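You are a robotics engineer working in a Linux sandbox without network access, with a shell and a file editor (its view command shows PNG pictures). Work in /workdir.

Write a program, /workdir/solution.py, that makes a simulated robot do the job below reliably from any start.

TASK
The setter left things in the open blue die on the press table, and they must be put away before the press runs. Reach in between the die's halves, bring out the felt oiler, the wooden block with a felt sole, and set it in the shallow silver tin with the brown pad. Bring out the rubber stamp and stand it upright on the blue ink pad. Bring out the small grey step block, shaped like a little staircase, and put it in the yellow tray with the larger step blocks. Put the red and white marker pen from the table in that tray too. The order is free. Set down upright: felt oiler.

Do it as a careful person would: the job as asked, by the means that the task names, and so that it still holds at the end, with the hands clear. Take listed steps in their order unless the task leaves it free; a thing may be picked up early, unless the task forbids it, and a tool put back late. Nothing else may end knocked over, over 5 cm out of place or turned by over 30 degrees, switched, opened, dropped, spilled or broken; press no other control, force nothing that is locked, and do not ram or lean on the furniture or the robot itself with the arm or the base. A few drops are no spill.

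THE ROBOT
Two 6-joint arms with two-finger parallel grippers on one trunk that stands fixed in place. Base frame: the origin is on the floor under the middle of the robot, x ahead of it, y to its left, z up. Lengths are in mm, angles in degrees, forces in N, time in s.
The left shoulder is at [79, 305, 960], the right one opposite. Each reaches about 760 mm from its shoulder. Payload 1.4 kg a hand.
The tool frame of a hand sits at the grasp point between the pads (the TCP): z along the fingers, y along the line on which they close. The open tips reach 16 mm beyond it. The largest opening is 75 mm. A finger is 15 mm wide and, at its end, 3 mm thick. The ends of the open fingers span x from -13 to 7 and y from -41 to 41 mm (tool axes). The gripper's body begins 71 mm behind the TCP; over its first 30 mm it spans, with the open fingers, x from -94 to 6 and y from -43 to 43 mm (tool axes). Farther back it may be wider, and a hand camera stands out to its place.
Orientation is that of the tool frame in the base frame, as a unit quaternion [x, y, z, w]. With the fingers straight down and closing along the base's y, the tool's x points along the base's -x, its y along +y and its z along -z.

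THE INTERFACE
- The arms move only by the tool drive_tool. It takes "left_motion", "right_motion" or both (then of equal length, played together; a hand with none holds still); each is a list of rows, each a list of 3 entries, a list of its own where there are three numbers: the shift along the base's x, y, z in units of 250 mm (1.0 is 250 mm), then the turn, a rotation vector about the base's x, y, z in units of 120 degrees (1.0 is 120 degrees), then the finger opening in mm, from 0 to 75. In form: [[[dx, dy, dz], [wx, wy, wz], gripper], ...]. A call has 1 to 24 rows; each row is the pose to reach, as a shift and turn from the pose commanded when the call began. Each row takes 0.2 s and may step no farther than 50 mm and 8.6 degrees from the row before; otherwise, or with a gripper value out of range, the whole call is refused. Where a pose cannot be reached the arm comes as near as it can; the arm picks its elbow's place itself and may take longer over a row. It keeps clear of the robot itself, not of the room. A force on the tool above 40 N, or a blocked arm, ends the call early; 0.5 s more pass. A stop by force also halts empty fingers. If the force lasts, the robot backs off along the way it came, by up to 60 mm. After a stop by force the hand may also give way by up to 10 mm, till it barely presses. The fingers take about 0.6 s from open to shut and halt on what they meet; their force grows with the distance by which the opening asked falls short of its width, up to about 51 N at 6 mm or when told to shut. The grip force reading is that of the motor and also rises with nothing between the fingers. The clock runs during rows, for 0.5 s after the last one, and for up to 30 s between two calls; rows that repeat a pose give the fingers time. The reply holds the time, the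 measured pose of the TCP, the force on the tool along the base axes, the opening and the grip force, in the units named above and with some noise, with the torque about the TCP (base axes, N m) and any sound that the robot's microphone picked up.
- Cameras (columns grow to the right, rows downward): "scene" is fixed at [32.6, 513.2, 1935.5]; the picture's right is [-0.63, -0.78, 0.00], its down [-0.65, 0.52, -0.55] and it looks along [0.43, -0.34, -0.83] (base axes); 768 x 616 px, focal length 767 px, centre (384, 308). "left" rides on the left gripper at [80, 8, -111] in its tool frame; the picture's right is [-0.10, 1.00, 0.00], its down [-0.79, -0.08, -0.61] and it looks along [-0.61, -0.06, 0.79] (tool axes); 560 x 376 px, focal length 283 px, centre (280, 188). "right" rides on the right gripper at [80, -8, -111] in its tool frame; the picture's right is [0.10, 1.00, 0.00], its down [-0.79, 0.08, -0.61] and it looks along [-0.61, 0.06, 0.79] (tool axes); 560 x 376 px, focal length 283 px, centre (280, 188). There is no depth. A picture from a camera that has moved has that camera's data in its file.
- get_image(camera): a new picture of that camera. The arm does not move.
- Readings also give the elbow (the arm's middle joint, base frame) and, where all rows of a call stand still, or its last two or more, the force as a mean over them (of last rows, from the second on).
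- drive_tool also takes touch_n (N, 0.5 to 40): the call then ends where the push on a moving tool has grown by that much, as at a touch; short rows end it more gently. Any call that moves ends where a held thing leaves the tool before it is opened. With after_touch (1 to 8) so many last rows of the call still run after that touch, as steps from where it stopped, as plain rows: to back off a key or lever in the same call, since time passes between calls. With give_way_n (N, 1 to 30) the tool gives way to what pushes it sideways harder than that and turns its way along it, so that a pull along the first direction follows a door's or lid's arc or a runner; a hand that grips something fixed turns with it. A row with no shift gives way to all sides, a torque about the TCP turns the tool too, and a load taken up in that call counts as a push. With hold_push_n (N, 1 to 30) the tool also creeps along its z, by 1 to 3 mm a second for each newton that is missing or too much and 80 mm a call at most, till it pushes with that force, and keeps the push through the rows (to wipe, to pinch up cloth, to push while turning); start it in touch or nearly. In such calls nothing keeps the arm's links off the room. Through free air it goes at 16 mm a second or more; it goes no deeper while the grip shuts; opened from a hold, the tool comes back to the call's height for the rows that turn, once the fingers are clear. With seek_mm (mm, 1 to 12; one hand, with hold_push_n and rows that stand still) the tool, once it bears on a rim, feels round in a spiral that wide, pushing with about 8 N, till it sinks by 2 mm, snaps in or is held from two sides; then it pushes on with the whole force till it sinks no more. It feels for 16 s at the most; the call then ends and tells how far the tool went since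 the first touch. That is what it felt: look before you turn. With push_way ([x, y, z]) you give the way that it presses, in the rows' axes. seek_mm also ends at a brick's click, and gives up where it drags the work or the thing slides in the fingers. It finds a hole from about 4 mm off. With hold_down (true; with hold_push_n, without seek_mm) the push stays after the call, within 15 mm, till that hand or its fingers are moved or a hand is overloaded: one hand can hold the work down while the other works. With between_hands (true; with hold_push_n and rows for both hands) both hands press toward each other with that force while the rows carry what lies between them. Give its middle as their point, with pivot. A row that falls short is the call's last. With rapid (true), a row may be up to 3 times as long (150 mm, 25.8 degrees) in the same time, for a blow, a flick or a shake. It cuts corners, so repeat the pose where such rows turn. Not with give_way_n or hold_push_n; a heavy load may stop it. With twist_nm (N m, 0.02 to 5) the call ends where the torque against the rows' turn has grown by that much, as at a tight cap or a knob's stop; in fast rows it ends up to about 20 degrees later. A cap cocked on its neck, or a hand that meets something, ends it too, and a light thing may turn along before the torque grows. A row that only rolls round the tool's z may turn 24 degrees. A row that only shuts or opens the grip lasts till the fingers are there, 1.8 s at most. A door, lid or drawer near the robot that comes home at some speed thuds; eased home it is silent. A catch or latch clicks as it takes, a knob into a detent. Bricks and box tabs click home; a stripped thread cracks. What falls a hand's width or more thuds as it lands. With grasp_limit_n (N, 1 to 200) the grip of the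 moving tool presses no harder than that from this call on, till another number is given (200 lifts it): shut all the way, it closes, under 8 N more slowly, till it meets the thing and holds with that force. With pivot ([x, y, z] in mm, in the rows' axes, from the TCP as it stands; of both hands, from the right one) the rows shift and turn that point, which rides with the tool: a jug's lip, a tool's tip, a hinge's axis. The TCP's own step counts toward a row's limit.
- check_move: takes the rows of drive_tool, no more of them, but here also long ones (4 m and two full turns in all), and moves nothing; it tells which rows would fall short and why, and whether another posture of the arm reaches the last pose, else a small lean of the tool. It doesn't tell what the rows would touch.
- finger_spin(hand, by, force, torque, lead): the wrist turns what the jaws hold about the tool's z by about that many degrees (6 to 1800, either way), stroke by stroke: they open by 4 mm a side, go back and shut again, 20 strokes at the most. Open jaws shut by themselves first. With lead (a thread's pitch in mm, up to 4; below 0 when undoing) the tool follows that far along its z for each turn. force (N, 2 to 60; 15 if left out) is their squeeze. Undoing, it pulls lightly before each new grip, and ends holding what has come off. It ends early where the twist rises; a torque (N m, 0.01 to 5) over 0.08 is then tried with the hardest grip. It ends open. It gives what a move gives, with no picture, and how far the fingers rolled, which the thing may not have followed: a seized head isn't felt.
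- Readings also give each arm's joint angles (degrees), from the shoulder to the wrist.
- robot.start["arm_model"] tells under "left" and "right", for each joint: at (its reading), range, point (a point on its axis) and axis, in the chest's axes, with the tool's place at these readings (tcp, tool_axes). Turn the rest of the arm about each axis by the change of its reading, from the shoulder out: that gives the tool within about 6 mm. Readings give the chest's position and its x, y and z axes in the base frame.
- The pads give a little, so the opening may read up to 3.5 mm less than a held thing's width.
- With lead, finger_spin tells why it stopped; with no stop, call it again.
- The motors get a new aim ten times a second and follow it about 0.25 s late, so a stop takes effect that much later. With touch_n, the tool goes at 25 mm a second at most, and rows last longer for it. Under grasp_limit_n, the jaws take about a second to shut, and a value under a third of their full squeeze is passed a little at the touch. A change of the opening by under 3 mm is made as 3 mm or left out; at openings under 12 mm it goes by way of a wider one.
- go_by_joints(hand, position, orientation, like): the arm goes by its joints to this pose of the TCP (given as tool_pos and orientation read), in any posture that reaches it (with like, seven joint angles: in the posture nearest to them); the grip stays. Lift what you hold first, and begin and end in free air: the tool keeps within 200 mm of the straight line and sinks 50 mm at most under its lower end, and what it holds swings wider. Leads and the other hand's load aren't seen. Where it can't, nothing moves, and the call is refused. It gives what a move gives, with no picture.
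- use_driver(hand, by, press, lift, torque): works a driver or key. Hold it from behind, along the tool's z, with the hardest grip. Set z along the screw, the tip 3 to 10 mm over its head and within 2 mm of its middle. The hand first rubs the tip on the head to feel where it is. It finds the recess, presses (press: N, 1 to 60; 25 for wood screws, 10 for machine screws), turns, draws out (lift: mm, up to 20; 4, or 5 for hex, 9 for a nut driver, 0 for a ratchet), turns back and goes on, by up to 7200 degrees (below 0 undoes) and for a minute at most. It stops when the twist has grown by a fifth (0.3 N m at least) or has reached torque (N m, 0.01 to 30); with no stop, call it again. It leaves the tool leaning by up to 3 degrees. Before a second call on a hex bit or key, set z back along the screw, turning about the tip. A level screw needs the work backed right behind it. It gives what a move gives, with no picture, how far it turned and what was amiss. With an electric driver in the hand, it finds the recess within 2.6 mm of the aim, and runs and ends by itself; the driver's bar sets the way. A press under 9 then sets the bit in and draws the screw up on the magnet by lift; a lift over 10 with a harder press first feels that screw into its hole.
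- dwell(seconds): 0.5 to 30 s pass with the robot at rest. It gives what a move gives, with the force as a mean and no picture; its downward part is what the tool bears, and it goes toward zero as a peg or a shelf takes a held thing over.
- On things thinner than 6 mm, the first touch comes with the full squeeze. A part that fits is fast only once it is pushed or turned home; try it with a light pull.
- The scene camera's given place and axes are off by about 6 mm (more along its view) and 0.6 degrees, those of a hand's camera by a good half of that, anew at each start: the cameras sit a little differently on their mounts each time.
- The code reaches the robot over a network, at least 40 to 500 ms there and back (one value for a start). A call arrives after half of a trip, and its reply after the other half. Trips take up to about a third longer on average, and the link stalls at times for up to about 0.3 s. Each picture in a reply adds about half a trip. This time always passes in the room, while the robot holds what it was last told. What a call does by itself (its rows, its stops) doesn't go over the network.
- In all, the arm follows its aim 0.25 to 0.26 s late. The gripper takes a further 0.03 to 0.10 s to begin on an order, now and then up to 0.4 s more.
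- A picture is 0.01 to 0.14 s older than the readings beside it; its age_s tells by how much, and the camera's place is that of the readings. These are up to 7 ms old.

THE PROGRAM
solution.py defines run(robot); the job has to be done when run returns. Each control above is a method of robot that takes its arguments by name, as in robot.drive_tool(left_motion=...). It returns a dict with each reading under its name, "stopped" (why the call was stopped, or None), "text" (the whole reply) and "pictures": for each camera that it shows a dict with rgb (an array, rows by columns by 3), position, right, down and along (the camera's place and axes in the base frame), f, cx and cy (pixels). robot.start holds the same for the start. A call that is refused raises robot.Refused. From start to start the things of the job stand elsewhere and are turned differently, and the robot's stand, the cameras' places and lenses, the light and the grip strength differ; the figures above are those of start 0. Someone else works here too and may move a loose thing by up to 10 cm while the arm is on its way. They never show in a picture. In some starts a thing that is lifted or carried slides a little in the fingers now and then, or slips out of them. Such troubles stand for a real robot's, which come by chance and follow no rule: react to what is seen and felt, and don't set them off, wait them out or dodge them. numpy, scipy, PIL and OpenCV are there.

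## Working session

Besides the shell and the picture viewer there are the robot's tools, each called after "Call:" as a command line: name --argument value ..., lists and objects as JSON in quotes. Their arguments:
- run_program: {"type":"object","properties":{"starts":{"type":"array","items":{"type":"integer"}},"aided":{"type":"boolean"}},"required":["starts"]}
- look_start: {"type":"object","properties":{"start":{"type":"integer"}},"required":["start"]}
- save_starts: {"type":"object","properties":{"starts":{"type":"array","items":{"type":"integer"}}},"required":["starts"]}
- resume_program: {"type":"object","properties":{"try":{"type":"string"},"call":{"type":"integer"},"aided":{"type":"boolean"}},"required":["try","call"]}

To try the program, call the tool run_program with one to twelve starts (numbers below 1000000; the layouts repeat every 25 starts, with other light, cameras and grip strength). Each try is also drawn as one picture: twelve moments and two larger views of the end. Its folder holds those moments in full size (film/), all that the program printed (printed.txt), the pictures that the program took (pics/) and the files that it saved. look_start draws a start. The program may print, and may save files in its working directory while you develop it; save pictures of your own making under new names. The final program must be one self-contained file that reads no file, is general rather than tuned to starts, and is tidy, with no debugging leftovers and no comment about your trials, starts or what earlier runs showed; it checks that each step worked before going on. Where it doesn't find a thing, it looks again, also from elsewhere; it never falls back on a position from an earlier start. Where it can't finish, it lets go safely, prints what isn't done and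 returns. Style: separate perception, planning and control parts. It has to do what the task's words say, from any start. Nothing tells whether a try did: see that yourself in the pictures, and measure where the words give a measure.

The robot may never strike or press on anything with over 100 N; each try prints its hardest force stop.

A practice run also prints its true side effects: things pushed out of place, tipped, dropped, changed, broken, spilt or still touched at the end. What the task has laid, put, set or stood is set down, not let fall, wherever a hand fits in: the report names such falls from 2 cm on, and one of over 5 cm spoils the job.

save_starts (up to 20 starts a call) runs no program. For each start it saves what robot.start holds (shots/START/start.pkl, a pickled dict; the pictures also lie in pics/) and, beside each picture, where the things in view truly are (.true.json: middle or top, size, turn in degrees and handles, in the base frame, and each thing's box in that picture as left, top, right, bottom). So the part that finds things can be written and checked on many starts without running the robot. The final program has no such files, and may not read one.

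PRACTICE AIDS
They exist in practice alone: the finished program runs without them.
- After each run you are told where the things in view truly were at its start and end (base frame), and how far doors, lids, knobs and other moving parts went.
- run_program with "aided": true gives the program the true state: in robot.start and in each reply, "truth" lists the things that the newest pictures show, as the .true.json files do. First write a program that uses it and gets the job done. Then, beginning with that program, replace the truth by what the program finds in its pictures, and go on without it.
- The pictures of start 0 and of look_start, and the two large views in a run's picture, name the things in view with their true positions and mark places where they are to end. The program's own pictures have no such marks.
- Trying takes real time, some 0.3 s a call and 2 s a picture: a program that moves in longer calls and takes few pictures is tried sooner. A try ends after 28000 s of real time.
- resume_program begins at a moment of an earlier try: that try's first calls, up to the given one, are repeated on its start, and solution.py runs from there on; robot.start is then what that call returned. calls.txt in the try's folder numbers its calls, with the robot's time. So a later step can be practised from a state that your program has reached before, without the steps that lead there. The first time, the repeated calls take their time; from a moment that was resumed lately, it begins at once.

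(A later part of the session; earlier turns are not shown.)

```bash
cd /workdir; cat src/40_perception.py src/45_search.py
```

```text
# ----------------------------------------------------------------------------
# Perception: laying the models' outlines over the pictures
# ----------------------------------------------------------------------------

# hue, the saturations over which the paint fades in and out, and its width
HUES = {
    "tan": (70, (0.10, 0.22), (0.62, 0.80), 0.08),
    "yellow": (80, (0.42, 0.65), (3, 4), 0.18),
    "red": (32, (0.20, 0.40), (3, 4), 0.15),
    "blue": (246, (0.18, 0.33), (3, 4), 0.08),
    "teal": (217, (0.08, 0.20), (0.45, 0.60), 0.07),
}
CHROMA = np.float32([[1, -1, 0], [1, 1, -2]]).T / np.float32([2, 6]) ** 0.5
BLURS = (6.0, 3.0, 1.5)


def blurred(image, sigma):
    return cv2.GaussianBlur(image, (0, 0), sigma)


class Guess:
    """A pose with the ways in which it may be off.

    Each twist is a shift and a turn; value tells how much of each is applied.
    """

    def __init__(self, pose, twists=(), covariance=()):
        self.start, self.twists = pose, np.reshape(twists, (-1, 6))
        self.covariance = np.reshape(covariance, (len(self.twists),) * 2)
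        self.value = np.zeros(len(self.twists))

    @staticmethod
    def around(pose, spreads, axes=np.eye(3)):
        """Free along and about the given axes, by the six spreads that are not 0."""
        spreads = np.array(spreads, float)
        free = spreads > 0
        return Guess(pose, np.kron(np.eye(2), axes.T)[free], np.diag(spreads[free] ** 2))

    @property
    def pose(self):
        twist = self.value @ self.twists
        return Pose(self.start.p + twist[:3], turn(twist[3:]) @ self.start.R)

    def motion(self, points):
        """How the points move with each freedom: points by 3 by freedoms."""
        arms = np.radians(points - self.pose.p)[:, None]
        return (self.twists[:, :3] + np.cross(self.twists[:, 3:], arms)).swapaxes(1, 2)


class Picture:
    """An image with its camera, its edges and a likelihood map for each paint."""

    def __init__(self, shot):
        self.f, self.centre = shot["f"], np.array([shot["cx"], shot["cy"]]) - 0.5
        self.size = np.array(shot["rgb"].shape[1::-1])
        self.camera = Pose(shot["position"], np.array([shot[k] for k in ("right", "down", "along")]).T)
        self.blind = np.zeros(self.size[::-1], np.uint8)
        self.rgb = shot["rgb"].astype(np.float32)
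        logs = blurred(np.log(self.rgb + 8), 0.7)
        light, chroma = logs.mean(2), logs @ CHROMA
        some = chroma[::4, ::4].reshape(-1, 2)
        chroma -= np.median(some[np.argsort((some ** 2).sum(1))[:len(some) // 2]], axis=0)
        self.tones = np.dstack([light, 1.5 * chroma])
        self.glare = cv2.erode(light, np.ones((2, 2), np.uint8)) > 5.3
        self.layers = self._layers(light, blurred(chroma, 0.8))
        self._soft = {}

    def _layers(self, light, chroma):
        dx, dy = (cv2.Sobel(self.tones, -1, *order, scale=1 / 8) for order in ((1, 0), (0, 1)))
        xx, yy, xy = (dx * dx).sum(2), (dy * dy).sum(2), (dx * dy).sum(2)
        self.grain = max(0.012, 1.5 * np.median(xx + yy) ** 0.5)
        power = xx + yy + self.grain ** 2
        layers = [(xx - yy) / power, 2 * xy / power]
        for hue, rise, fall, width in HUES.values():
            along, off = np.moveaxis(chroma @ about_z(hue)[:2, :2].astype(np.float32), 2, 0)
            layers.append(ramp(along, *rise) * (1 - ramp(along, *fall))
                          * np.exp(-0.5 * (off / width) ** 2))
        grey = 1 - ramp(np.linalg.norm(chroma, axis=2), 0.2, 0.45)
        small = cv2.resize(light, None, fx=0.125, fy=0.125, interpolation=cv2.INTER_AREA)
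        lighter = light - cv2.resize(blurred(small, 4), tuple(self.size))
        layers += [grey * (1 - ramp(light, 5.35, 5.5)), grey * ramp(lighter, 0.15, 0.5),
                   ramp(-lighter, 0.2, 0.7), np.hypot(*layers[:2]), 0 * grey]
        return np.array(layers, np.float32)

    def project(self, points):
        local = self.camera.inward(points)
        return self.centre + self.f * local[..., :2] / np.maximum(local[..., 2:], 1e-3)

    def depth(self, points):
        return self.camera.inward(points)[..., 2]

    def ray(self, pixel):
        return self.camera.R @ np.r_[(np.asarray(pixel) - self.centre) / self.f, 1]

    def shows(self, points):
        """Which points lie in the picture, outside the part that the robot covers."""
        pixels = self.project(points)
        inside = ((pixels > 3) & (pixels < self.size - 4)).all(-1) & (self.depth(points) > 30)
        column, row = pixels[inside].round().astype(int).T
        inside[inside] = self.blind[row, column] == 0
        return inside

    def at(self, image, points):
        """The values of an image of the picture's size where the points appear."""
        column, row = self.project(points).round().clip(0, self.size - 1).astype(int).T
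        return image[row, column]

    def cover(self, points, margin):
        """Ignore the part of the picture that the hull of the points covers."""
        hull = cv2.convexHull(self.project(points).clip(-3000, 3000).astype(np.int32))
        cv2.fillConvexPoly(self.blind, hull, 1)
        cv2.polylines(self.blind, [hull], True, 1, 2 * margin + 1)
        self._soft = {}

    def read(self, layers, pixels, blur=0.0):
        """The values of the given layers at the pixels; 0 beyond the picture."""
        if blur not in self._soft:
            soft = self.layers * (self.blind == 0)
            soft = np.array([blurred(layer, blur) for layer in soft]) if blur else soft
            self._soft[blur] = np.pad(soft, ((0, 0), (1, 1), (1, 1))).ravel()
        width, height = self.size + 2
        column = (pixels[..., 0] + 1.5).clip(0, width - 1).astype(np.int32)
        row = (pixels[..., 1] + 1.5).clip(0, height - 1).astype(np.int32)
        return self._soft[blur][(layers * height + row) * width + column]

    def hidden(self, points, bodies):
        hidden = np.zeros(len(points), bool)
        for body in bodies:
            rest = np.flatnonzero(~hidden)
            hidden[rest] = body.entry(self.camera.p, points[rest], -0.35) < 1
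        return hidden

    def sees(self, points, bodies):
        """Which points the picture shows, with none of the bodies before them."""
        seen = self.shows(points)
        seen[seen] = ~self.hidden(points[seen], bodies)
        return seen

    def changes(self, earlier, points):
        """How much the picture differs around each point from an earlier one of the same view."""
        difference = np.log((blurred(self.rgb, 1.2) + 20) / (blurred(earlier.rgb, 1.2) + 20))
        difference = np.linalg.norm(difference - np.median(difference, axis=(0, 1)), axis=2)
        return self.at(blurred(difference * ((self.blind | earlier.blind) == 0), 4), points)


class Outline:
    """Points on the visible edges of a shape, in its own frame.

    cores are points on the inner side of the edges, rim tells the silhouette from
    the creases and the faint seams, and share is the part of the whole outline that is in view.
    """

    def __init__(self, guess, points, tangents, cores, paints, rim, seams=False, share=1.0):
        self.guess, self.points, self.tangents, self.cores = guess, points, tangents, cores
        self.paints, self.rim, self.share = paints, rim, share
        self.weights = 1.0 + rim - 0.6 * seams

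    def __len__(self):
        return len(self.points)

    @staticmethod
    def of_shape(picture, shape, guess, screens=(), most=300):
        pose = guess.pose
        facing = (shape.sides * (pose.inward(picture.camera.p) - shape.points)[:, None]).sum(2) > 0
        rim = facing[:, 0] != facing[:, 1]
        near = picture.depth(pose.outward(shape.points)) < 1.3 * picture.f
        chosen = np.flatnonzero(rim | (shape.creases & facing.all(1) & (near | ~shape.seams)))
        points = pose.outward(shape.points[chosen])
        own = ~picture.hidden(points, [Body(shape, pose)])
        chosen, points = chosen[own], points[own]
        seen = picture.shows(points)
        seen[seen] = ~picture.hidden(points[seen] + 3 * UP, screens)
        tops = rim & (facing & (shape.sides @ pose.R[2] > 0.999)).any(1)
        clear = seen & ~(tops[chosen] & picture.at(picture.glare, points))
        chosen, pixels = chosen[clear], picture.project(points[clear])
        for cell in (2, 3, 4, 6, 8, 12, 16):
            kept = np.unique((pixels // cell) @ (1, 4096), return_index=True)[1]
            if len(kept) <= most:
                break
        chosen = chosen[kept]
        return Outline(guess, shape.points[chosen], shape.tangents[chosen], shape.cores[chosen],
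                       shape.layers[chosen], rim[chosen], shape.seams[chosen],
                       seen.mean() if len(seen) else 0.0)

    @staticmethod
    def of_lines(lines, count=20):
        shares = np.linspace(0, 1, count)[:, None, None]
        points = (lines[:, 0] + shares * (lines[:, 1] - lines[:, 0])).reshape(-1, 3)
        tangents = np.tile(unit(lines[:, 1] - lines[:, 0]), (count, 1))
        return Outline(Guess(Pose()), points, tangents, points,
                       np.full(len(points), LAYERS.index("plain")), np.zeros(len(points), bool))

    def drawn(self, picture):
        """The points in the room, their pixels, the outward normals and the cores' pixels."""
        pose = self.guess.pose
        points = pose.outward(self.points)
        pixels, cores = picture.project(points), picture.project(pose.outward(self.cores))
        normals = unit(picture.project(points + self.tangents @ pose.R.T) - pixels)[:, ::-1] * (-1, 1)
        normals[((pixels - cores) * normals).sum(1) < 0] *= -1
        return points, pixels, normals, cores

    def probes(self, picture, blur):
        """Where to read which layer, and with what weight, to tell how well it lies."""
        _, pixels, normals, cores = self.drawn(picture)
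        room = ((pixels - cores) * normals).sum(1, keepdims=True)
        inside = pixels - normals * np.minimum(1 + blur, room)
        nx, ny = normals.T
        zero = np.zeros(len(self), int)
        return (np.array([zero, zero + 1, self.paints, self.paints, self.paints]),
                np.array([pixels, pixels, inside, (pixels + cores) / 2, pixels + normals * (1 + blur)]),
                np.array([nx * nx - ny * ny, 2 * nx * ny, zero + 0.4, zero + 0.3, self.rim * -0.6]))

    def contrast(self, picture):
        """From 0 to 1: how much of the outline lies on edges."""
        if len(self) < 12:
            return 0.0
        layers, pixels, weights = self.probes(picture, 1.5)
        normals = self.drawn(picture)[2]
        edges = np.max([(picture.read(layers[:2], pixels[:2] + step * normals) * weights[:2]).sum(0)
                        for step in (-0.8, 0, 0.8)], axis=0).clip(0)
        return float(np.average(edges, weights=self.weights))

    def distinctness(self, picture, shifts):
        """For each shift of a grey thing: how well it lies on edges, rather than among them."""
        points, pixels, normals, _ = self.drawn(picture)
        layers, probes, signs = self.probes(picture, 1.5)
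        layers[2:], signs = LAYERS.index("grey"), np.float32(signs)
        moves = (picture.project(points[::8] + shifts[:, None]) - pixels[::8]).repeat(8, 1)
        probes = np.float32(probes) + np.float32(moves[:, None, :len(self)])
        on, *beside = ((picture.read(layers[:2], probes[:, :2] + np.float32(step * normals), 1.0)
                        * signs[:2]).sum(1) for step in (0, -3, 3))
        paint = (picture.read(layers[2:], probes[:, 2:], 1.0) * signs[2:]).sum(1).mean(1)
        return np.average(on - 0.35 * np.clip(beside, 0, 1).sum(0), 1, self.weights) + 0.4 * paint

    def quality(self, picture):
        """The same, less if the paints are wrong; glare or a label may hide a third of each."""
        painted = self.paints != LAYERS.index("plain")
        if not painted.any():
            return self.contrast(picture)
        layers, pixels, _ = self.probes(picture, 1.5)
        found = picture.read(layers[2:4], pixels[2:4]).mean(0)
        for paint in np.unique(self.paints):
            chosen = self.paints == paint
            found[chosen] = np.sort(found[chosen])[chosen.sum() // 3:].mean()
        return self.contrast(picture) * float(0.2 + 0.8 * ramp(found[painted].mean(), 0, 0.7))


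class Fit:
    """Moves a camera and some outlines, each within its freedoms, onto a picture's edges."""

    def __init__(self, picture, camera, outlines):
        self.picture, self.camera = picture, camera
        self.outlines = [outline for outline in outlines if len(outline)]
        self.guesses = [camera] + [outline.guess for outline in self.outlines]
        self.ends = np.cumsum([len(guess.value) for guess in self.guesses])
        self.prior = np.linalg.inv(block_diag(*[guess.covariance for guess in self.guesses]))

    @property
    def value(self):
        return np.concatenate([guess.value for guess in self.guesses])

    @value.setter
    def value(self, value):
        for guess, part in zip(self.guesses, np.split(value, self.ends[:-1])):
            guess.value = part
        self.picture.camera = self.camera.pose

    def _linearised(self):
        """Pixels, normals, pixels per mm, and how the pixels move with the freedoms."""
        picture, parts = self.picture, []
        for k, outline in enumerate(self.outlines):
            points, pixels, normals, _ = outline.drawn(picture)
            motion = np.zeros((len(points), 3, self.ends[-1]))
            motion[..., :self.ends[0]] = -self.camera.motion(points)
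            motion[..., self.ends[k]:self.ends[k + 1]] = outline.guess.motion(points)
            scale, axes = picture.f / picture.depth(points), picture.camera.R.T
            lens = axes[:2] - ((pixels - picture.centre) / picture.f)[..., None] * axes[2]
            parts.append((pixels, normals, scale, scale[:, None, None] * lens @ motion))
        return [np.concatenate(column) for column in zip(*parts)]

    def coarse(self, blurs=BLURS, most=4000):
        """Scatter trial poses over the blurred picture and keep the best; gives its score."""
        random = np.random.default_rng(0)
        start = self.value
        _, normals, _, slopes = self._linearised()
        across = (normals[..., None] * slopes).sum(1)
        sharpness = across.T @ across / len(across)
        best, earlier = start[None], self.prior
        for blur in blurs:
            layers, pixels, weights = (np.concatenate(column, axis=1) for column in zip(
                *[outline.probes(self.picture, blur) for outline in self.outlines]))
            later = self.prior + sharpness / blur ** 2
            for information in (earlier, later):
                cells = np.sqrt(np.linalg.det(later) / np.linalg.det(information))
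                count = int(np.clip(12 * cells, most / 16, most))
                noise = random.normal(size=(count, len(start))) @ np.linalg.inv(
                    np.linalg.cholesky(information))
                trials = np.vstack([best, best[np.arange(count) % len(best)] + noise])
                moves = np.float32(slopes @ (trials - start).T).transpose(2, 0, 1)
                read = self.picture.read(layers, np.float32(pixels) + moves[:, None], blur)
                scores = (read * np.float32(weights)).sum((1, 2)) / len(normals)
                scores -= 0.002 * ((trials @ self.prior) * trials).sum(1)
                best = trials[np.argsort(-scores)[:8]]
            earlier = later
        self.value = best[0]
        return scores.max()

    def _edges(self, pixels, normals, reach):
        """The likeliest edge across each outline point, and how clear it is."""
        picture, steps = self.picture, np.arange(-reach - 1, reach + 1.01, 0.5)
        line = pixels[:, None] + steps[:, None] * normals[:, None]
        tones = np.mean([cv2.remap(picture.tones, np.float32(line + side * normals[:, None, ::-1] * (-1, 1)),
                                   None, cv2.INTER_LINEAR, borderMode=cv2.BORDER_REPLICATE)
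                         for side in (-1.5, 0, 1.5)], axis=0)
        slope = np.linalg.norm(tones[:, 2:] - tones[:, :-2], axis=2)
        before, peak, after = slope[:, :-2], slope[:, 1:-1], slope[:, 2:]
        steps, line = steps[2:-2], line[:, 2:-2]
        paints, rim = (np.concatenate([getattr(outline, name) for outline in self.outlines])[:, None]
                       for name in ("paints", "rim"))
        border = (picture.read(paints, line - 2 * normals[:, None])
                  - picture.read(paints, line + 2 * normals[:, None])).clip(0) * rim
        clarity = (peak >= np.maximum(before, after)) * peak / (peak + 3 * picture.grain) * (1 + 2 * border)
        at = np.arange(len(pixels)), (clarity * np.exp(-(steps / reach) ** 2)).argmax(1)
        bend = np.minimum(before[at] - 2 * peak[at] + after[at], -1e-6)
        offsets = steps[at[1]] + (0.25 * (before[at] - after[at]) / bend).clip(-0.5, 0.5)
        return pixels + offsets[:, None] * normals, clarity[at]

    def fine(self, reaches=(5, 4, 3, 2)):
        """Pull the outlines onto the nearest edges; gives the covariance that is left."""
        for reach in reaches:
            edges, clarity = self._edges(*self._linearised()[:2], reach)
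            for _ in range(2):
                pixels, normals, scale, slopes = self._linearised()
                misses = ((edges - pixels) * normals).sum(1)
                across = (normals[..., None] * slopes).sum(1)
                weights = clarity / (1 + (3 * misses / reach) ** 2) / (4 + 2 * scale ** 2)
                information = self.prior + across.T @ (across * weights[:, None])
                self.value = self.value + np.linalg.solve(
                    information, across.T @ (weights * misses) - self.prior @ self.value)
        return np.linalg.inv(information)


GOOD, SURE, EXPECTED = 0.62, 0.76, 0.06
GRAZING = 0.12
WOOD_AND_FELT_HUES = (66, 75)


class Match(namedtuple("Match", "quality pose share rise", defaults=[0.0])):
    """How well a thing fits at a pose, how much of it is in view, and how much higher it seems."""

    @property
    def good(self):
        return (self.quality > GOOD and self.share > 0.3) or (self.quality > 0.88 and self.share > 0.15)

    @property
    def worth(self):
        return self.quality * self.share ** 0.25


NO_MATCH = Match(0.0, None, 0.0)


def find_press(picture):
    """The press in a scene picture, or None; the picture's camera is corrected by it."""
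    given, trials = picture.camera, []
    for x, y in grid(range(480, 760, 90), range(-450, 451, 90)):
        guess = Guess.around(Pose([x, y, TABLE_HEIGHT]), [35, 35, 0, 0, 0, 2])
        outline = Outline.of_shape(picture, PRESS, guess, most=250)
        if len(outline) > 80:
            trials.append((Fit(picture, Guess(given), [outline]).coarse(BLURS[:1], 400), guess.pose))
    results = []
    for _, pose in sorted(trials, key=lambda trial: -trial[0])[:4]:
        picture.camera = given
        camera = Guess.around(given, [4, 4, 6, 0.45, 0.45, 0.45], given.R)
        guess = Guess.around(pose, [15, 15, 0, 0, 0, 1])
        Fit(picture, camera, [Outline.of_shape(picture, PRESS, guess)]).coarse()
        outline = Outline.of_shape(picture, PRESS, guess, most=900)
        Fit(picture, camera, [outline]).fine()
        results.append((outline.quality(picture), guess.pose, camera.pose))
    quality, pose, picture.camera = max(results, key=lambda result: result[0], default=(0, None, given))
    return Body(PRESS, pose) if quality > 0.45 else None


def level_places(bodies, spacing=12.0):
    """Points on the free, level tops of the bodies, as far into the press as a hand can reach."""
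    places = []
    for body in bodies:
        for solid in body.shape.solids:
            low, high = solid.low, np.minimum(solid.high, (200, np.inf, np.inf))
            if (high - low)[:2].min() > 48 and body.pose.R[2, 2] > 0.95:
                places.append(body.pose.outward(grid(
                    *[np.arange(low[k] + spacing / 2, high[k], spacing) for k in (0, 1)], [high[2]])))
    places = np.vstack(places)
    places = places[(places[:, 2] > TABLE_HEIGHT - 1) & (places[:, 2] < TABLE_HEIGHT + DIE_HEIGHT + 5)]
    for body in bodies:
        places = places[body.distance(places + 8 * UP) > 4]
    return places


def steepness(picture, places):
    """The sine of the angle by which the camera looks down on the places."""
    return unit(picture.camera.p - places)[..., 2]


def sight_spreads(picture, place, spread):
    """Level axes along and across the line of sight, and how loosely a picture fixes each."""
    return (about_z(heading(place - picture.camera.p)),
            spread / np.array([max(steepness(picture, place), 0.4), 1.0]))


def likely_places(picture, kind, rest, places, screens, count):
    """The places that show a patch of the kind's key paint; the first ones are a little preferred."""
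    key = kind.solids[0]
    raised = places + rest.outward([kind.middle, key.middle])[:, 2].max() * UP
    seen = picture.sees(raised, screens) & (steepness(picture, places) > (0 if kind.key else GRAZING))
    places, raised, chosen = places[seen], raised[seen], []
    pixels, ring = picture.project(raised)[:, None], about_z(np.arange(0, 360, 45))[:, :2, 0]
    radii = picture.f / picture.depth(raised)[:, None, None] * key.radius
    inner, outer = (picture.read(LAYERS.index(kind.key or "busy"), pixels + share * radii * ring, 3.0).mean(1)
                    for share in (0.3, 1.5))
    scores = inner - 0.6 * outer + np.linspace(0 if kind.key else 0.4, 0, len(places))
    while len(chosen) < count and len(scores) and scores.max() > 0.08:
        chosen.append(places[scores.argmax()])
        axes, reach = sight_spreads(picture, chosen[-1], 0.6 * key.radius)
        scores[np.linalg.norm(((places - chosen[-1]) @ axes)[:, :2] / reach, axis=1) < 1] = 0
    return chosen


def blurs_for(picture, kind, pose):
    """The blurs that suit the size at which the thing appears."""
    size = kind.radius * picture.f / max(picture.depth(pose.p), 30)
    return BLURS if size > 55 else BLURS[1:]


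def fitted(picture, kind, guess, screens, widely=True):
    """Move the guess onto the thing in the picture; gives its outline there."""
    camera = Guess(picture.camera)
    outline = Outline.of_shape(picture, kind, guess, screens, most=150)
    if len(outline) >= 12:
        fit = Fit(picture, camera, [outline])
        if widely:
            fit.coarse(blurs_for(picture, kind, guess.pose), 600)
        else:
            fit.fine((5, 4))
        outline = Outline.of_shape(picture, kind, guess, screens)
    if len(outline) >= 12:
        Fit(picture, camera, [outline]).fine((4, 3, 2))
    return outline


def match(picture, kind, pose, screens, spread=4.0):
    """Fit a thing that rests near the pose and at its height, behind the screens."""
    axes, spreads = sight_spreads(picture, pose.p, spread)
    results = []
    for widely in (False, True):
        guess = Guess.around(pose, [*spreads, 1.5 + spread / 8, 0, 0, 3 + spread / 4], axes)
        outline, rise = fitted(picture, kind, guess, screens, widely), guess.value[2]
        results.append(Match(outline.quality(picture), guess.pose.shifted(-rise * UP), outline.share, rise))
    near, far = results
    return far if far.worth > near.worth + 0.03 else near


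def with_felt_side(picture, pose, screens):
    """The oiler's outline fits in four ways; gives the one that puts the felt where it is yellower."""
    ways = grid(*[np.linspace(-1, 1, 11)] * 3)
    ways = ways[(np.abs(ways) == 1).sum(1) == 1]
    points = pose.outward(OILER.middle + ways * (OILER.corners.max(0) - OILER.middle))
    facing = (unit(picture.camera.p - points) @ pose.R * np.trunc(ways)).sum(1).clip(0)
    weights = facing * picture.sees(points + 2 * UP, screens) * ~picture.at(picture.glare, points)
    _, across, along = picture.at(blurred(picture.tones, 1.0), points).T
    felt = 2 * ramp(np.degrees(np.arctan2(along, across)), *WOOD_AND_FELT_HUES) - 1
    poses = pose @ Pose(OILER.middle, turns(AHEAD, np.arange(0, 360, 90))) @ Pose(-OILER.middle)
    in_felt = poses.inverse().outward(points)[..., 2] < OILER.solids[0].high[2]
    scores = np.where(in_felt, felt, -felt) @ weights / max(weights.sum(), 1)
    log("  felt", scores * 100)
    return poses[np.argmax(scores + (0.1, 0, 0, 0))]


def best_of(*results):
    return max(results, key=lambda result: result.worth, default=NO_MATCH)


def overlaps(body, others, depth=5.0):
    """Whether a body reaches into any of the others."""
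    points = np.vstack([body.corners, body.cores])
    return any(other.distance(points).min() < -depth or
               (other.shape is not PRESS and body.distance(other.cores).min() < -1) for other in others)


def first_fit(picture, kind, pose):
    """A quick fit of a thing that lies roughly at the pose, as (score, pose)."""
    axes, spreads = sight_spreads(picture, pose.p, max(8, kind.solids[0].radius / 4))
    guess = Guess.around(pose, [*spreads, 0, 0, 0, 7], axes)
    outline = Outline.of_shape(picture, kind, guess, most=95)
    if len(outline) < 12:
        return 0.0, pose
    if kind.key:
        score = Fit(picture, Guess(picture.camera), [outline]).coarse(blurs_for(picture, kind, pose)[:2], 160)
        return score * outline.share ** 0.5, guess.pose
    steps = np.linspace(-1.5, 1.5, int(np.clip(14 * picture.f / picture.depth(pose.p), 6, 15)))
    shifts = grid(steps, steps) * spreads @ axes.T[:2]
    scores = outline.distinctness(picture, shifts)
    return scores.max() * outline.share ** 0.5, pose.shifted(shifts[scores.argmax()])


def judged(picture, kind, pose, screens):
    """The match of a thing at a place where it was not expected."""
    result = match(picture, kind, pose, screens)
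    if result.share < (0.3 if kind.key else 0.5) or overlaps(Body(kind, result.pose), screens, 8):
        return NO_MATCH
    outline = Outline.of_shape(picture, kind, Guess(result.pose.shifted(result.rise * UP)), screens)
    if kind.key or len(outline) < 12:
        return result
    return result._replace(quality=result.quality + outline.distinctness(picture, np.zeros((1, 3)))[0] / 2 - 0.19)


def search(picture, kind, places, screens, rests, count):
    """The best fit of a thing at any of the places, lying in any of the given ways."""
    trials, results = [], []
    for place in likely_places(picture, kind, rests[0][0], places, screens, count):
        for rest, period in rests:
            for yaw in range(0, period, 20 if kind.key else 12):
                pose = Pose(place, about_z(yaw)) @ rest
                pose = pose.shifted((place - pose.outward(kind.solids[0].middle)) * (1, 1, 0))
                trials.append(first_fit(picture, kind, pose))
    trials.sort(key=lambda trial: -trial[0])
    poses = (pose for score, pose in trials if score > 0 and not overlaps(Body(kind, pose), screens, 8))
    for count in (8 if kind.key else 24, 4, 2):
        results += [judged(picture, kind, pose, screens) for pose in itertools.islice(poses, count)]
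        poses = [result.pose for result in sorted(results, key=lambda result: -result.worth) if result.share]
    return best_of(*results)
```

```bash
cd /workdir; cat src/47_eyes.py
```

```text
MOST_BLOCKS = 6
CHANGED = 0.14

# Places at which to look for a thing, the likeliest first; how many looks they are worth,
# from which of the sides, and how much a match there is favoured.
Lead = namedtuple("Lead", "places looks side credit", defaults=[1, 0, 0.0])


class Room:
    """What is known of the press and the loose things.

    Things that were handled may have tipped over; dropped ones are not found again yet,
    and strays were found at another place than they were left.
    """

    def __init__(self, press):
        self.press, self.things, self.blocks = press, {}, []
        self.handled, self.dropped, self.strays = set(), set(), set()
        self.last_places, self.vacated = {}, []

    def bodies(self, without=None):
        return [self.press, *self.blocks,
                *[body for kind, body in self.things.items() if kind is not without]]

    def put(self, kind, pose):
        """Note where a thing is; what lies in the tray goes along with it."""
        if kind is TRAY and TRAY in self.things:
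            tray = self.things[TRAY]
            for body in self.bodies(TRAY)[1:]:
                if within(body.middle, tray):
                    body.pose = pose @ tray.pose.inverse() @ body.pose
        self.things[kind] = Body(kind, pose)

    def forget(self, kind):
        if kind in self.things:
            self.last_places[kind] = self.things.pop(kind).middle

    def places_for(self, kind, near=None, reach=np.inf):
        """The places on which a thing can lie, those nearest to a point first."""
        places = level_places(self.bodies(kind) if kind in CARRIED else [self.press])
        if kind not in CARRIED:
            places = places[places[:, 2] < TABLE_HEIGHT + 5]
        if near is None:
            return places
        distances = np.linalg.norm(places - near, axis=1)
        return places[np.argsort(distances)[:(distances < reach).sum()]]

    def unmistakable(self, kind, places):
        """The places without those where a large step block could be taken for the small one."""
        if kind is BLOCK and TRAY in self.things:
            return places[~within(places, self.things[TRAY])]
        return places


def within(points, tray):
    """Which points are inside the tray, below its rim."""
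    return (np.abs(tray.pose.inward(points) - TRAY.middle) < TRAY.corners.max(0) - TRAY.middle).all(-1)


class Eyes:
    """Takes the pictures and keeps the room and the arms' errors up to date from them."""

    def __init__(self, robot, arms):
        self.robot, self.arms = robot, arms
        self.room = self.scene_camera = self.newest_picture = self.memory = None

    def _take(self, camera):
        return Picture(self.robot.get_image(camera=camera)["pictures"][camera])

    def learn_mount(self, arm):
        """Find where the camera truly sits on the hand, from the open fingers that it sees."""
        arm.rest(1.0)
        picture = self._take(arm.side)
        arm.stated_mount = arm.linkage.forward(arm.reading).inverse() @ picture.camera
        camera = Guess.around(arm.stated_mount, [3, 3, 4.5, 0.35, 0.35, 0.35], arm.stated_mount.R)
        picture.camera = camera.pose
        fingers = Outline.of_lines(FINGER_LINES * (1, arm.mirror, 1))
        fit = Fit(picture, camera, [fingers])
        fit.coarse()
        fit.fine()
        quality = fingers.contrast(picture)
        log("mount", arm.side, camera.value, round(quality, 2))
        if quality > arm.mount_quality:
            arm.mount, arm.mount_quality = camera.pose, quality

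    def scene_picture(self):
        picture = self._take("scene")
        picture.camera = self.scene_camera or picture.camera
        for arm in self.arms:
            middles, radii = arm.balls_at(arm.joints, arm.balls())
            for middle, radius in zip(middles, radii + 10):
                if picture.depth(middle) > 100:
                    picture.cover(middle + radius * about_z(np.arange(0, 360, 45))[:, 0]
                                  @ picture.camera.R.T, 0)
        return picture

    def find_press(self):
        picture = self.scene_picture()
        press = find_press(picture)
        if press:
            self.room, self.scene_camera = Room(press), picture.camera
        return press is not None

    def look_over_scene(self, wanted=()):
        """Check the known things in the scene picture and look for the wanted ones."""
        picture = self.newest_picture = self.scene_picture()
        seen = self._recognise(picture, wanted, faint=(BLOCK,))
        if TRAY in seen:
            self._find_blocks(picture, TRAY in wanted)
        return seen

    def remember_scene(self, wanted=()):
        """Look over the scene and keep the picture, to tell later what has changed."""
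        self.look_over_scene(wanted)
        self.memory, self.room.vacated = (self.newest_picture, dict(self.room.things)), []

    def leads(self, kind):
        """Where to look for a thing: where the scene has changed, where its camera can't see, elsewhere."""
        room, picture, (earlier, then) = self.room, self.scene_picture(), self.memory
        places = room.places_for(kind, room.last_places.get(kind, room.press.pose.p))
        middles = places + 14 * UP
        seen = picture.sees(middles, room.bodies(kind)) & earlier.shows(middles)
        change = picture.changes(earlier, middles) * seen * np.linspace(1, 0.5, len(places))
        moved = [bodies[other] for other in then for bodies in (then, room.things) if other in room.things
                 and max(then[other].pose.apart(room.things[other].pose)) > 10]
        for body in room.vacated + moved:
            picture.cover(body.corners, 5)
        seen &= picture.shows(middles)
        change[~seen] *= 0.2
        spots = []
        while change.max() > CHANGED and len(spots) < 4:
            distances = np.linalg.norm(places - places[change.argmax()], axis=1)
            log("  spot", places[change.argmax()], round(change.max(), 2))
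            spots.append(Lead(places[np.argsort(distances)[:(distances < 60).sum()]],
                              credit=EXPECTED * seen[change.argmax()]))
            change[distances < 60] = 0
        return (spots[:2] + [spot._replace(side=1) for spot in spots[:1] if spot.credit] + spots[2:]
                + [Lead(room.unmistakable(kind, each), 6) for each in (places[~seen], places)])

    def unseen(self, places):
        """The places that the last picture from a hand did not show well."""
        picture = self.newest_picture
        seen = (picture.sees(places + 14 * UP, self.room.bodies()) & (picture.depth(places) < 400)
                & (steepness(picture, places) > 2 * GRAZING))
        return places[~seen]

    def look_from_hand(self, arm, wanted=(), lead=None):
        """Check and look for things with a hand's camera, which also tells where the hand truly is."""
        for _ in range(2):
            picture = self.newest_picture = self._take(arm.side)
            if arm.note_camera(picture.camera) < 1.5:
                break
        picture.camera = arm.mount
        hand = Body(hand_shape(arm.gap, arm.mirror), Pose())
        if arm.held:
            self._check_grip(picture, arm, hand)
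        for body in filter(None, (hand, arm.held)):
            for solid in body.shape.solids:
                picture.cover(body.pose.outward(solid.points), 3)

        room, camera = self.room, arm.camera_guess()
        registered = self._register(picture, camera)
        seen, guesses = self._recognise(picture, wanted, lead=lead), {}
        for kind, result in seen.items():
            guesses[kind] = Guess.around(result.pose, [20, 20, 0.4, 0, 0, 10])
            guesses[kind].value[2] = result.rise
        outlines = [Outline.of_shape(picture, kind, guess, room.bodies(kind)) for kind, guess in guesses.items()]
        if registered:
            outlines.append(Outline.of_shape(picture, PRESS, Guess(room.press.pose), room.bodies()[1:], 500))
        if sum(map(len, outlines)) > 20:
            covariance = Fit(picture, camera, outlines).fine((3, 3, 2))
            arm.correct(camera.value, covariance[:len(camera.value), :len(camera.value)])
            for kind, guess in guesses.items():
                room.put(kind, guess.pose.shifted(-guess.value[2] * UP))
        if TRAY in seen:
            self._find_blocks(picture, TRAY in wanted)
        trace(picture, self.room, arm, registered, seen)
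        return seen

    def _register(self, picture, camera):
        """Correct a hand camera's pose by the press; tells whether that worked."""
        press, *others = self.room.bodies()
        picture.camera = camera.pose
        for stage in (Fit.coarse, Fit.fine):
            outline = Outline.of_shape(picture, PRESS, Guess(press.pose), others)
            if len(outline) < 40:
                break
            stage(Fit(picture, camera, [outline]))
        else:
            log("  register", round(outline.quality(picture), 2), len(outline), camera.value)
            if outline.quality(picture) > 0.45:
                return True
        camera.value = 0 * camera.value
        picture.camera = camera.pose
        return False

    def _check_grip(self, picture, arm, hand):
        """Measure how the held thing sits in the fingers, where it may have slid or swung."""
        kind, results = arm.held.shape, []
        for tries, swing in enumerate((0, 0, 18, -18, 36, -36, 54, -54, 72, -72)):
            guess = Guess.around(Pose(R=turns(LEFT, swing)) @ arm.held.pose, [5, 2.5, 5, 2.5, 6, 2.5])
            outline = fitted(picture, kind, guess, [hand], widely=tries > 0)
            doubt = 0.12 * ramp(arm.held.pose.apart(guess.pose)[1], 6, 18)
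            results.append(Match(outline.contrast(picture) - doubt, guess.pose, outline.share))
            if results[-1].quality > SURE:
                break
        best = best_of(*results)
        log("  grip", round(best.quality, 2), round(best.share, 2), len(results), *arm.held.pose.offset(best.pose))
        if best.good:
            arm.held = Body(kind, best.pose)

    def _recognise(self, picture, wanted, faint=(), lead=None):
        """The matches of the kinds that the picture shows, each noted at its place.

        A thing that is plainly no longer at its place, and is found nowhere else, is forgotten.
        """
        room, seen = self.room, {}
        for kind in LOOSE:
            known, screens = room.things.get(kind), room.bodies(kind)
            if kind is TRAY:
                screens = [body for body in screens if not (known and within(body.middle, known))]
            result, missed = NO_MATCH, kind in wanted
            if known:
                result = match(picture, kind, known.pose, screens)
                result = result._replace(quality=result.quality + EXPECTED)
                steep = steepness(picture, known.middle) > 0.5
                gone = kind.key and steep and result.share > 0.7 and result.quality < 0.55
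                missed = gone or (missed and result.share > 0.3)
                if missed and result.quality < SURE:
                    result = best_of(result, match(picture, kind, known.pose, screens, 13.0))
            if missed and not result.good:
                log("  miss", kind.name, round(result.quality, 2), round(result.share, 2))
                result = self._search(picture, kind, screens, None if known or kind.key else lead)
            if result.good and kind is OILER and kind in room.strays:
                result = result._replace(pose=with_felt_side(picture, result.pose, screens))
            if known and result.share or kind in wanted:
                log("  see", kind.name, round(result.quality, 2), round(result.share, 2))
            if result.good and (kind not in faint or result.quality > SURE):
                room.put(kind, result.pose)
                seen[kind] = result
            elif missed and kind not in faint:
                room.forget(kind)
        return seen

    def _search(self, picture, kind, screens, lead):
        """Look for a thing where the lead says, else around its known place, else everywhere."""
        room = self.room
        around = (room.things[kind].middle, 150) if kind in room.things else ()
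        lead = lead or Lead(room.unmistakable(kind, room.places_for(kind, *around)))
        count = 6 if kind.key else 36
        result = search(picture, kind, lead.places, screens, kind.rests[:1], count)
        if kind in room.handled:
            room.strays.add(kind)
            if result.quality < SURE and len(kind.rests) > 1:
                tipped = search(picture, kind, lead.places, screens, kind.rests[1:], count // 2 + 1)
                if tipped.worth > result.worth + 0.05 * (kind not in room.dropped):
                    result = tipped
        return result._replace(quality=result.quality + lead.credit)

    def _find_blocks(self, picture, look_for_more):
        room = self.room
        for block in room.blocks:
            result = match(picture, LARGE_BLOCK, block.pose,
                           [body for body in room.bodies() if body is not block])
            if result.good:
                block.pose = result.pose
        for _ in range(MOST_BLOCKS - len(room.blocks) if look_for_more else 0):
            screens = room.bodies()
            places = level_places(screens[1:], 8.0)
            places = places[within(places, room.things[TRAY])]
            result = search(picture, LARGE_BLOCK, places, screens, LARGE_BLOCK.rests, 3)
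            log("  large", round(result.quality, 2), round(result.share, 2))
            if not result.good:
                break
            room.blocks.append(Body(LARGE_BLOCK, result.pose))
```

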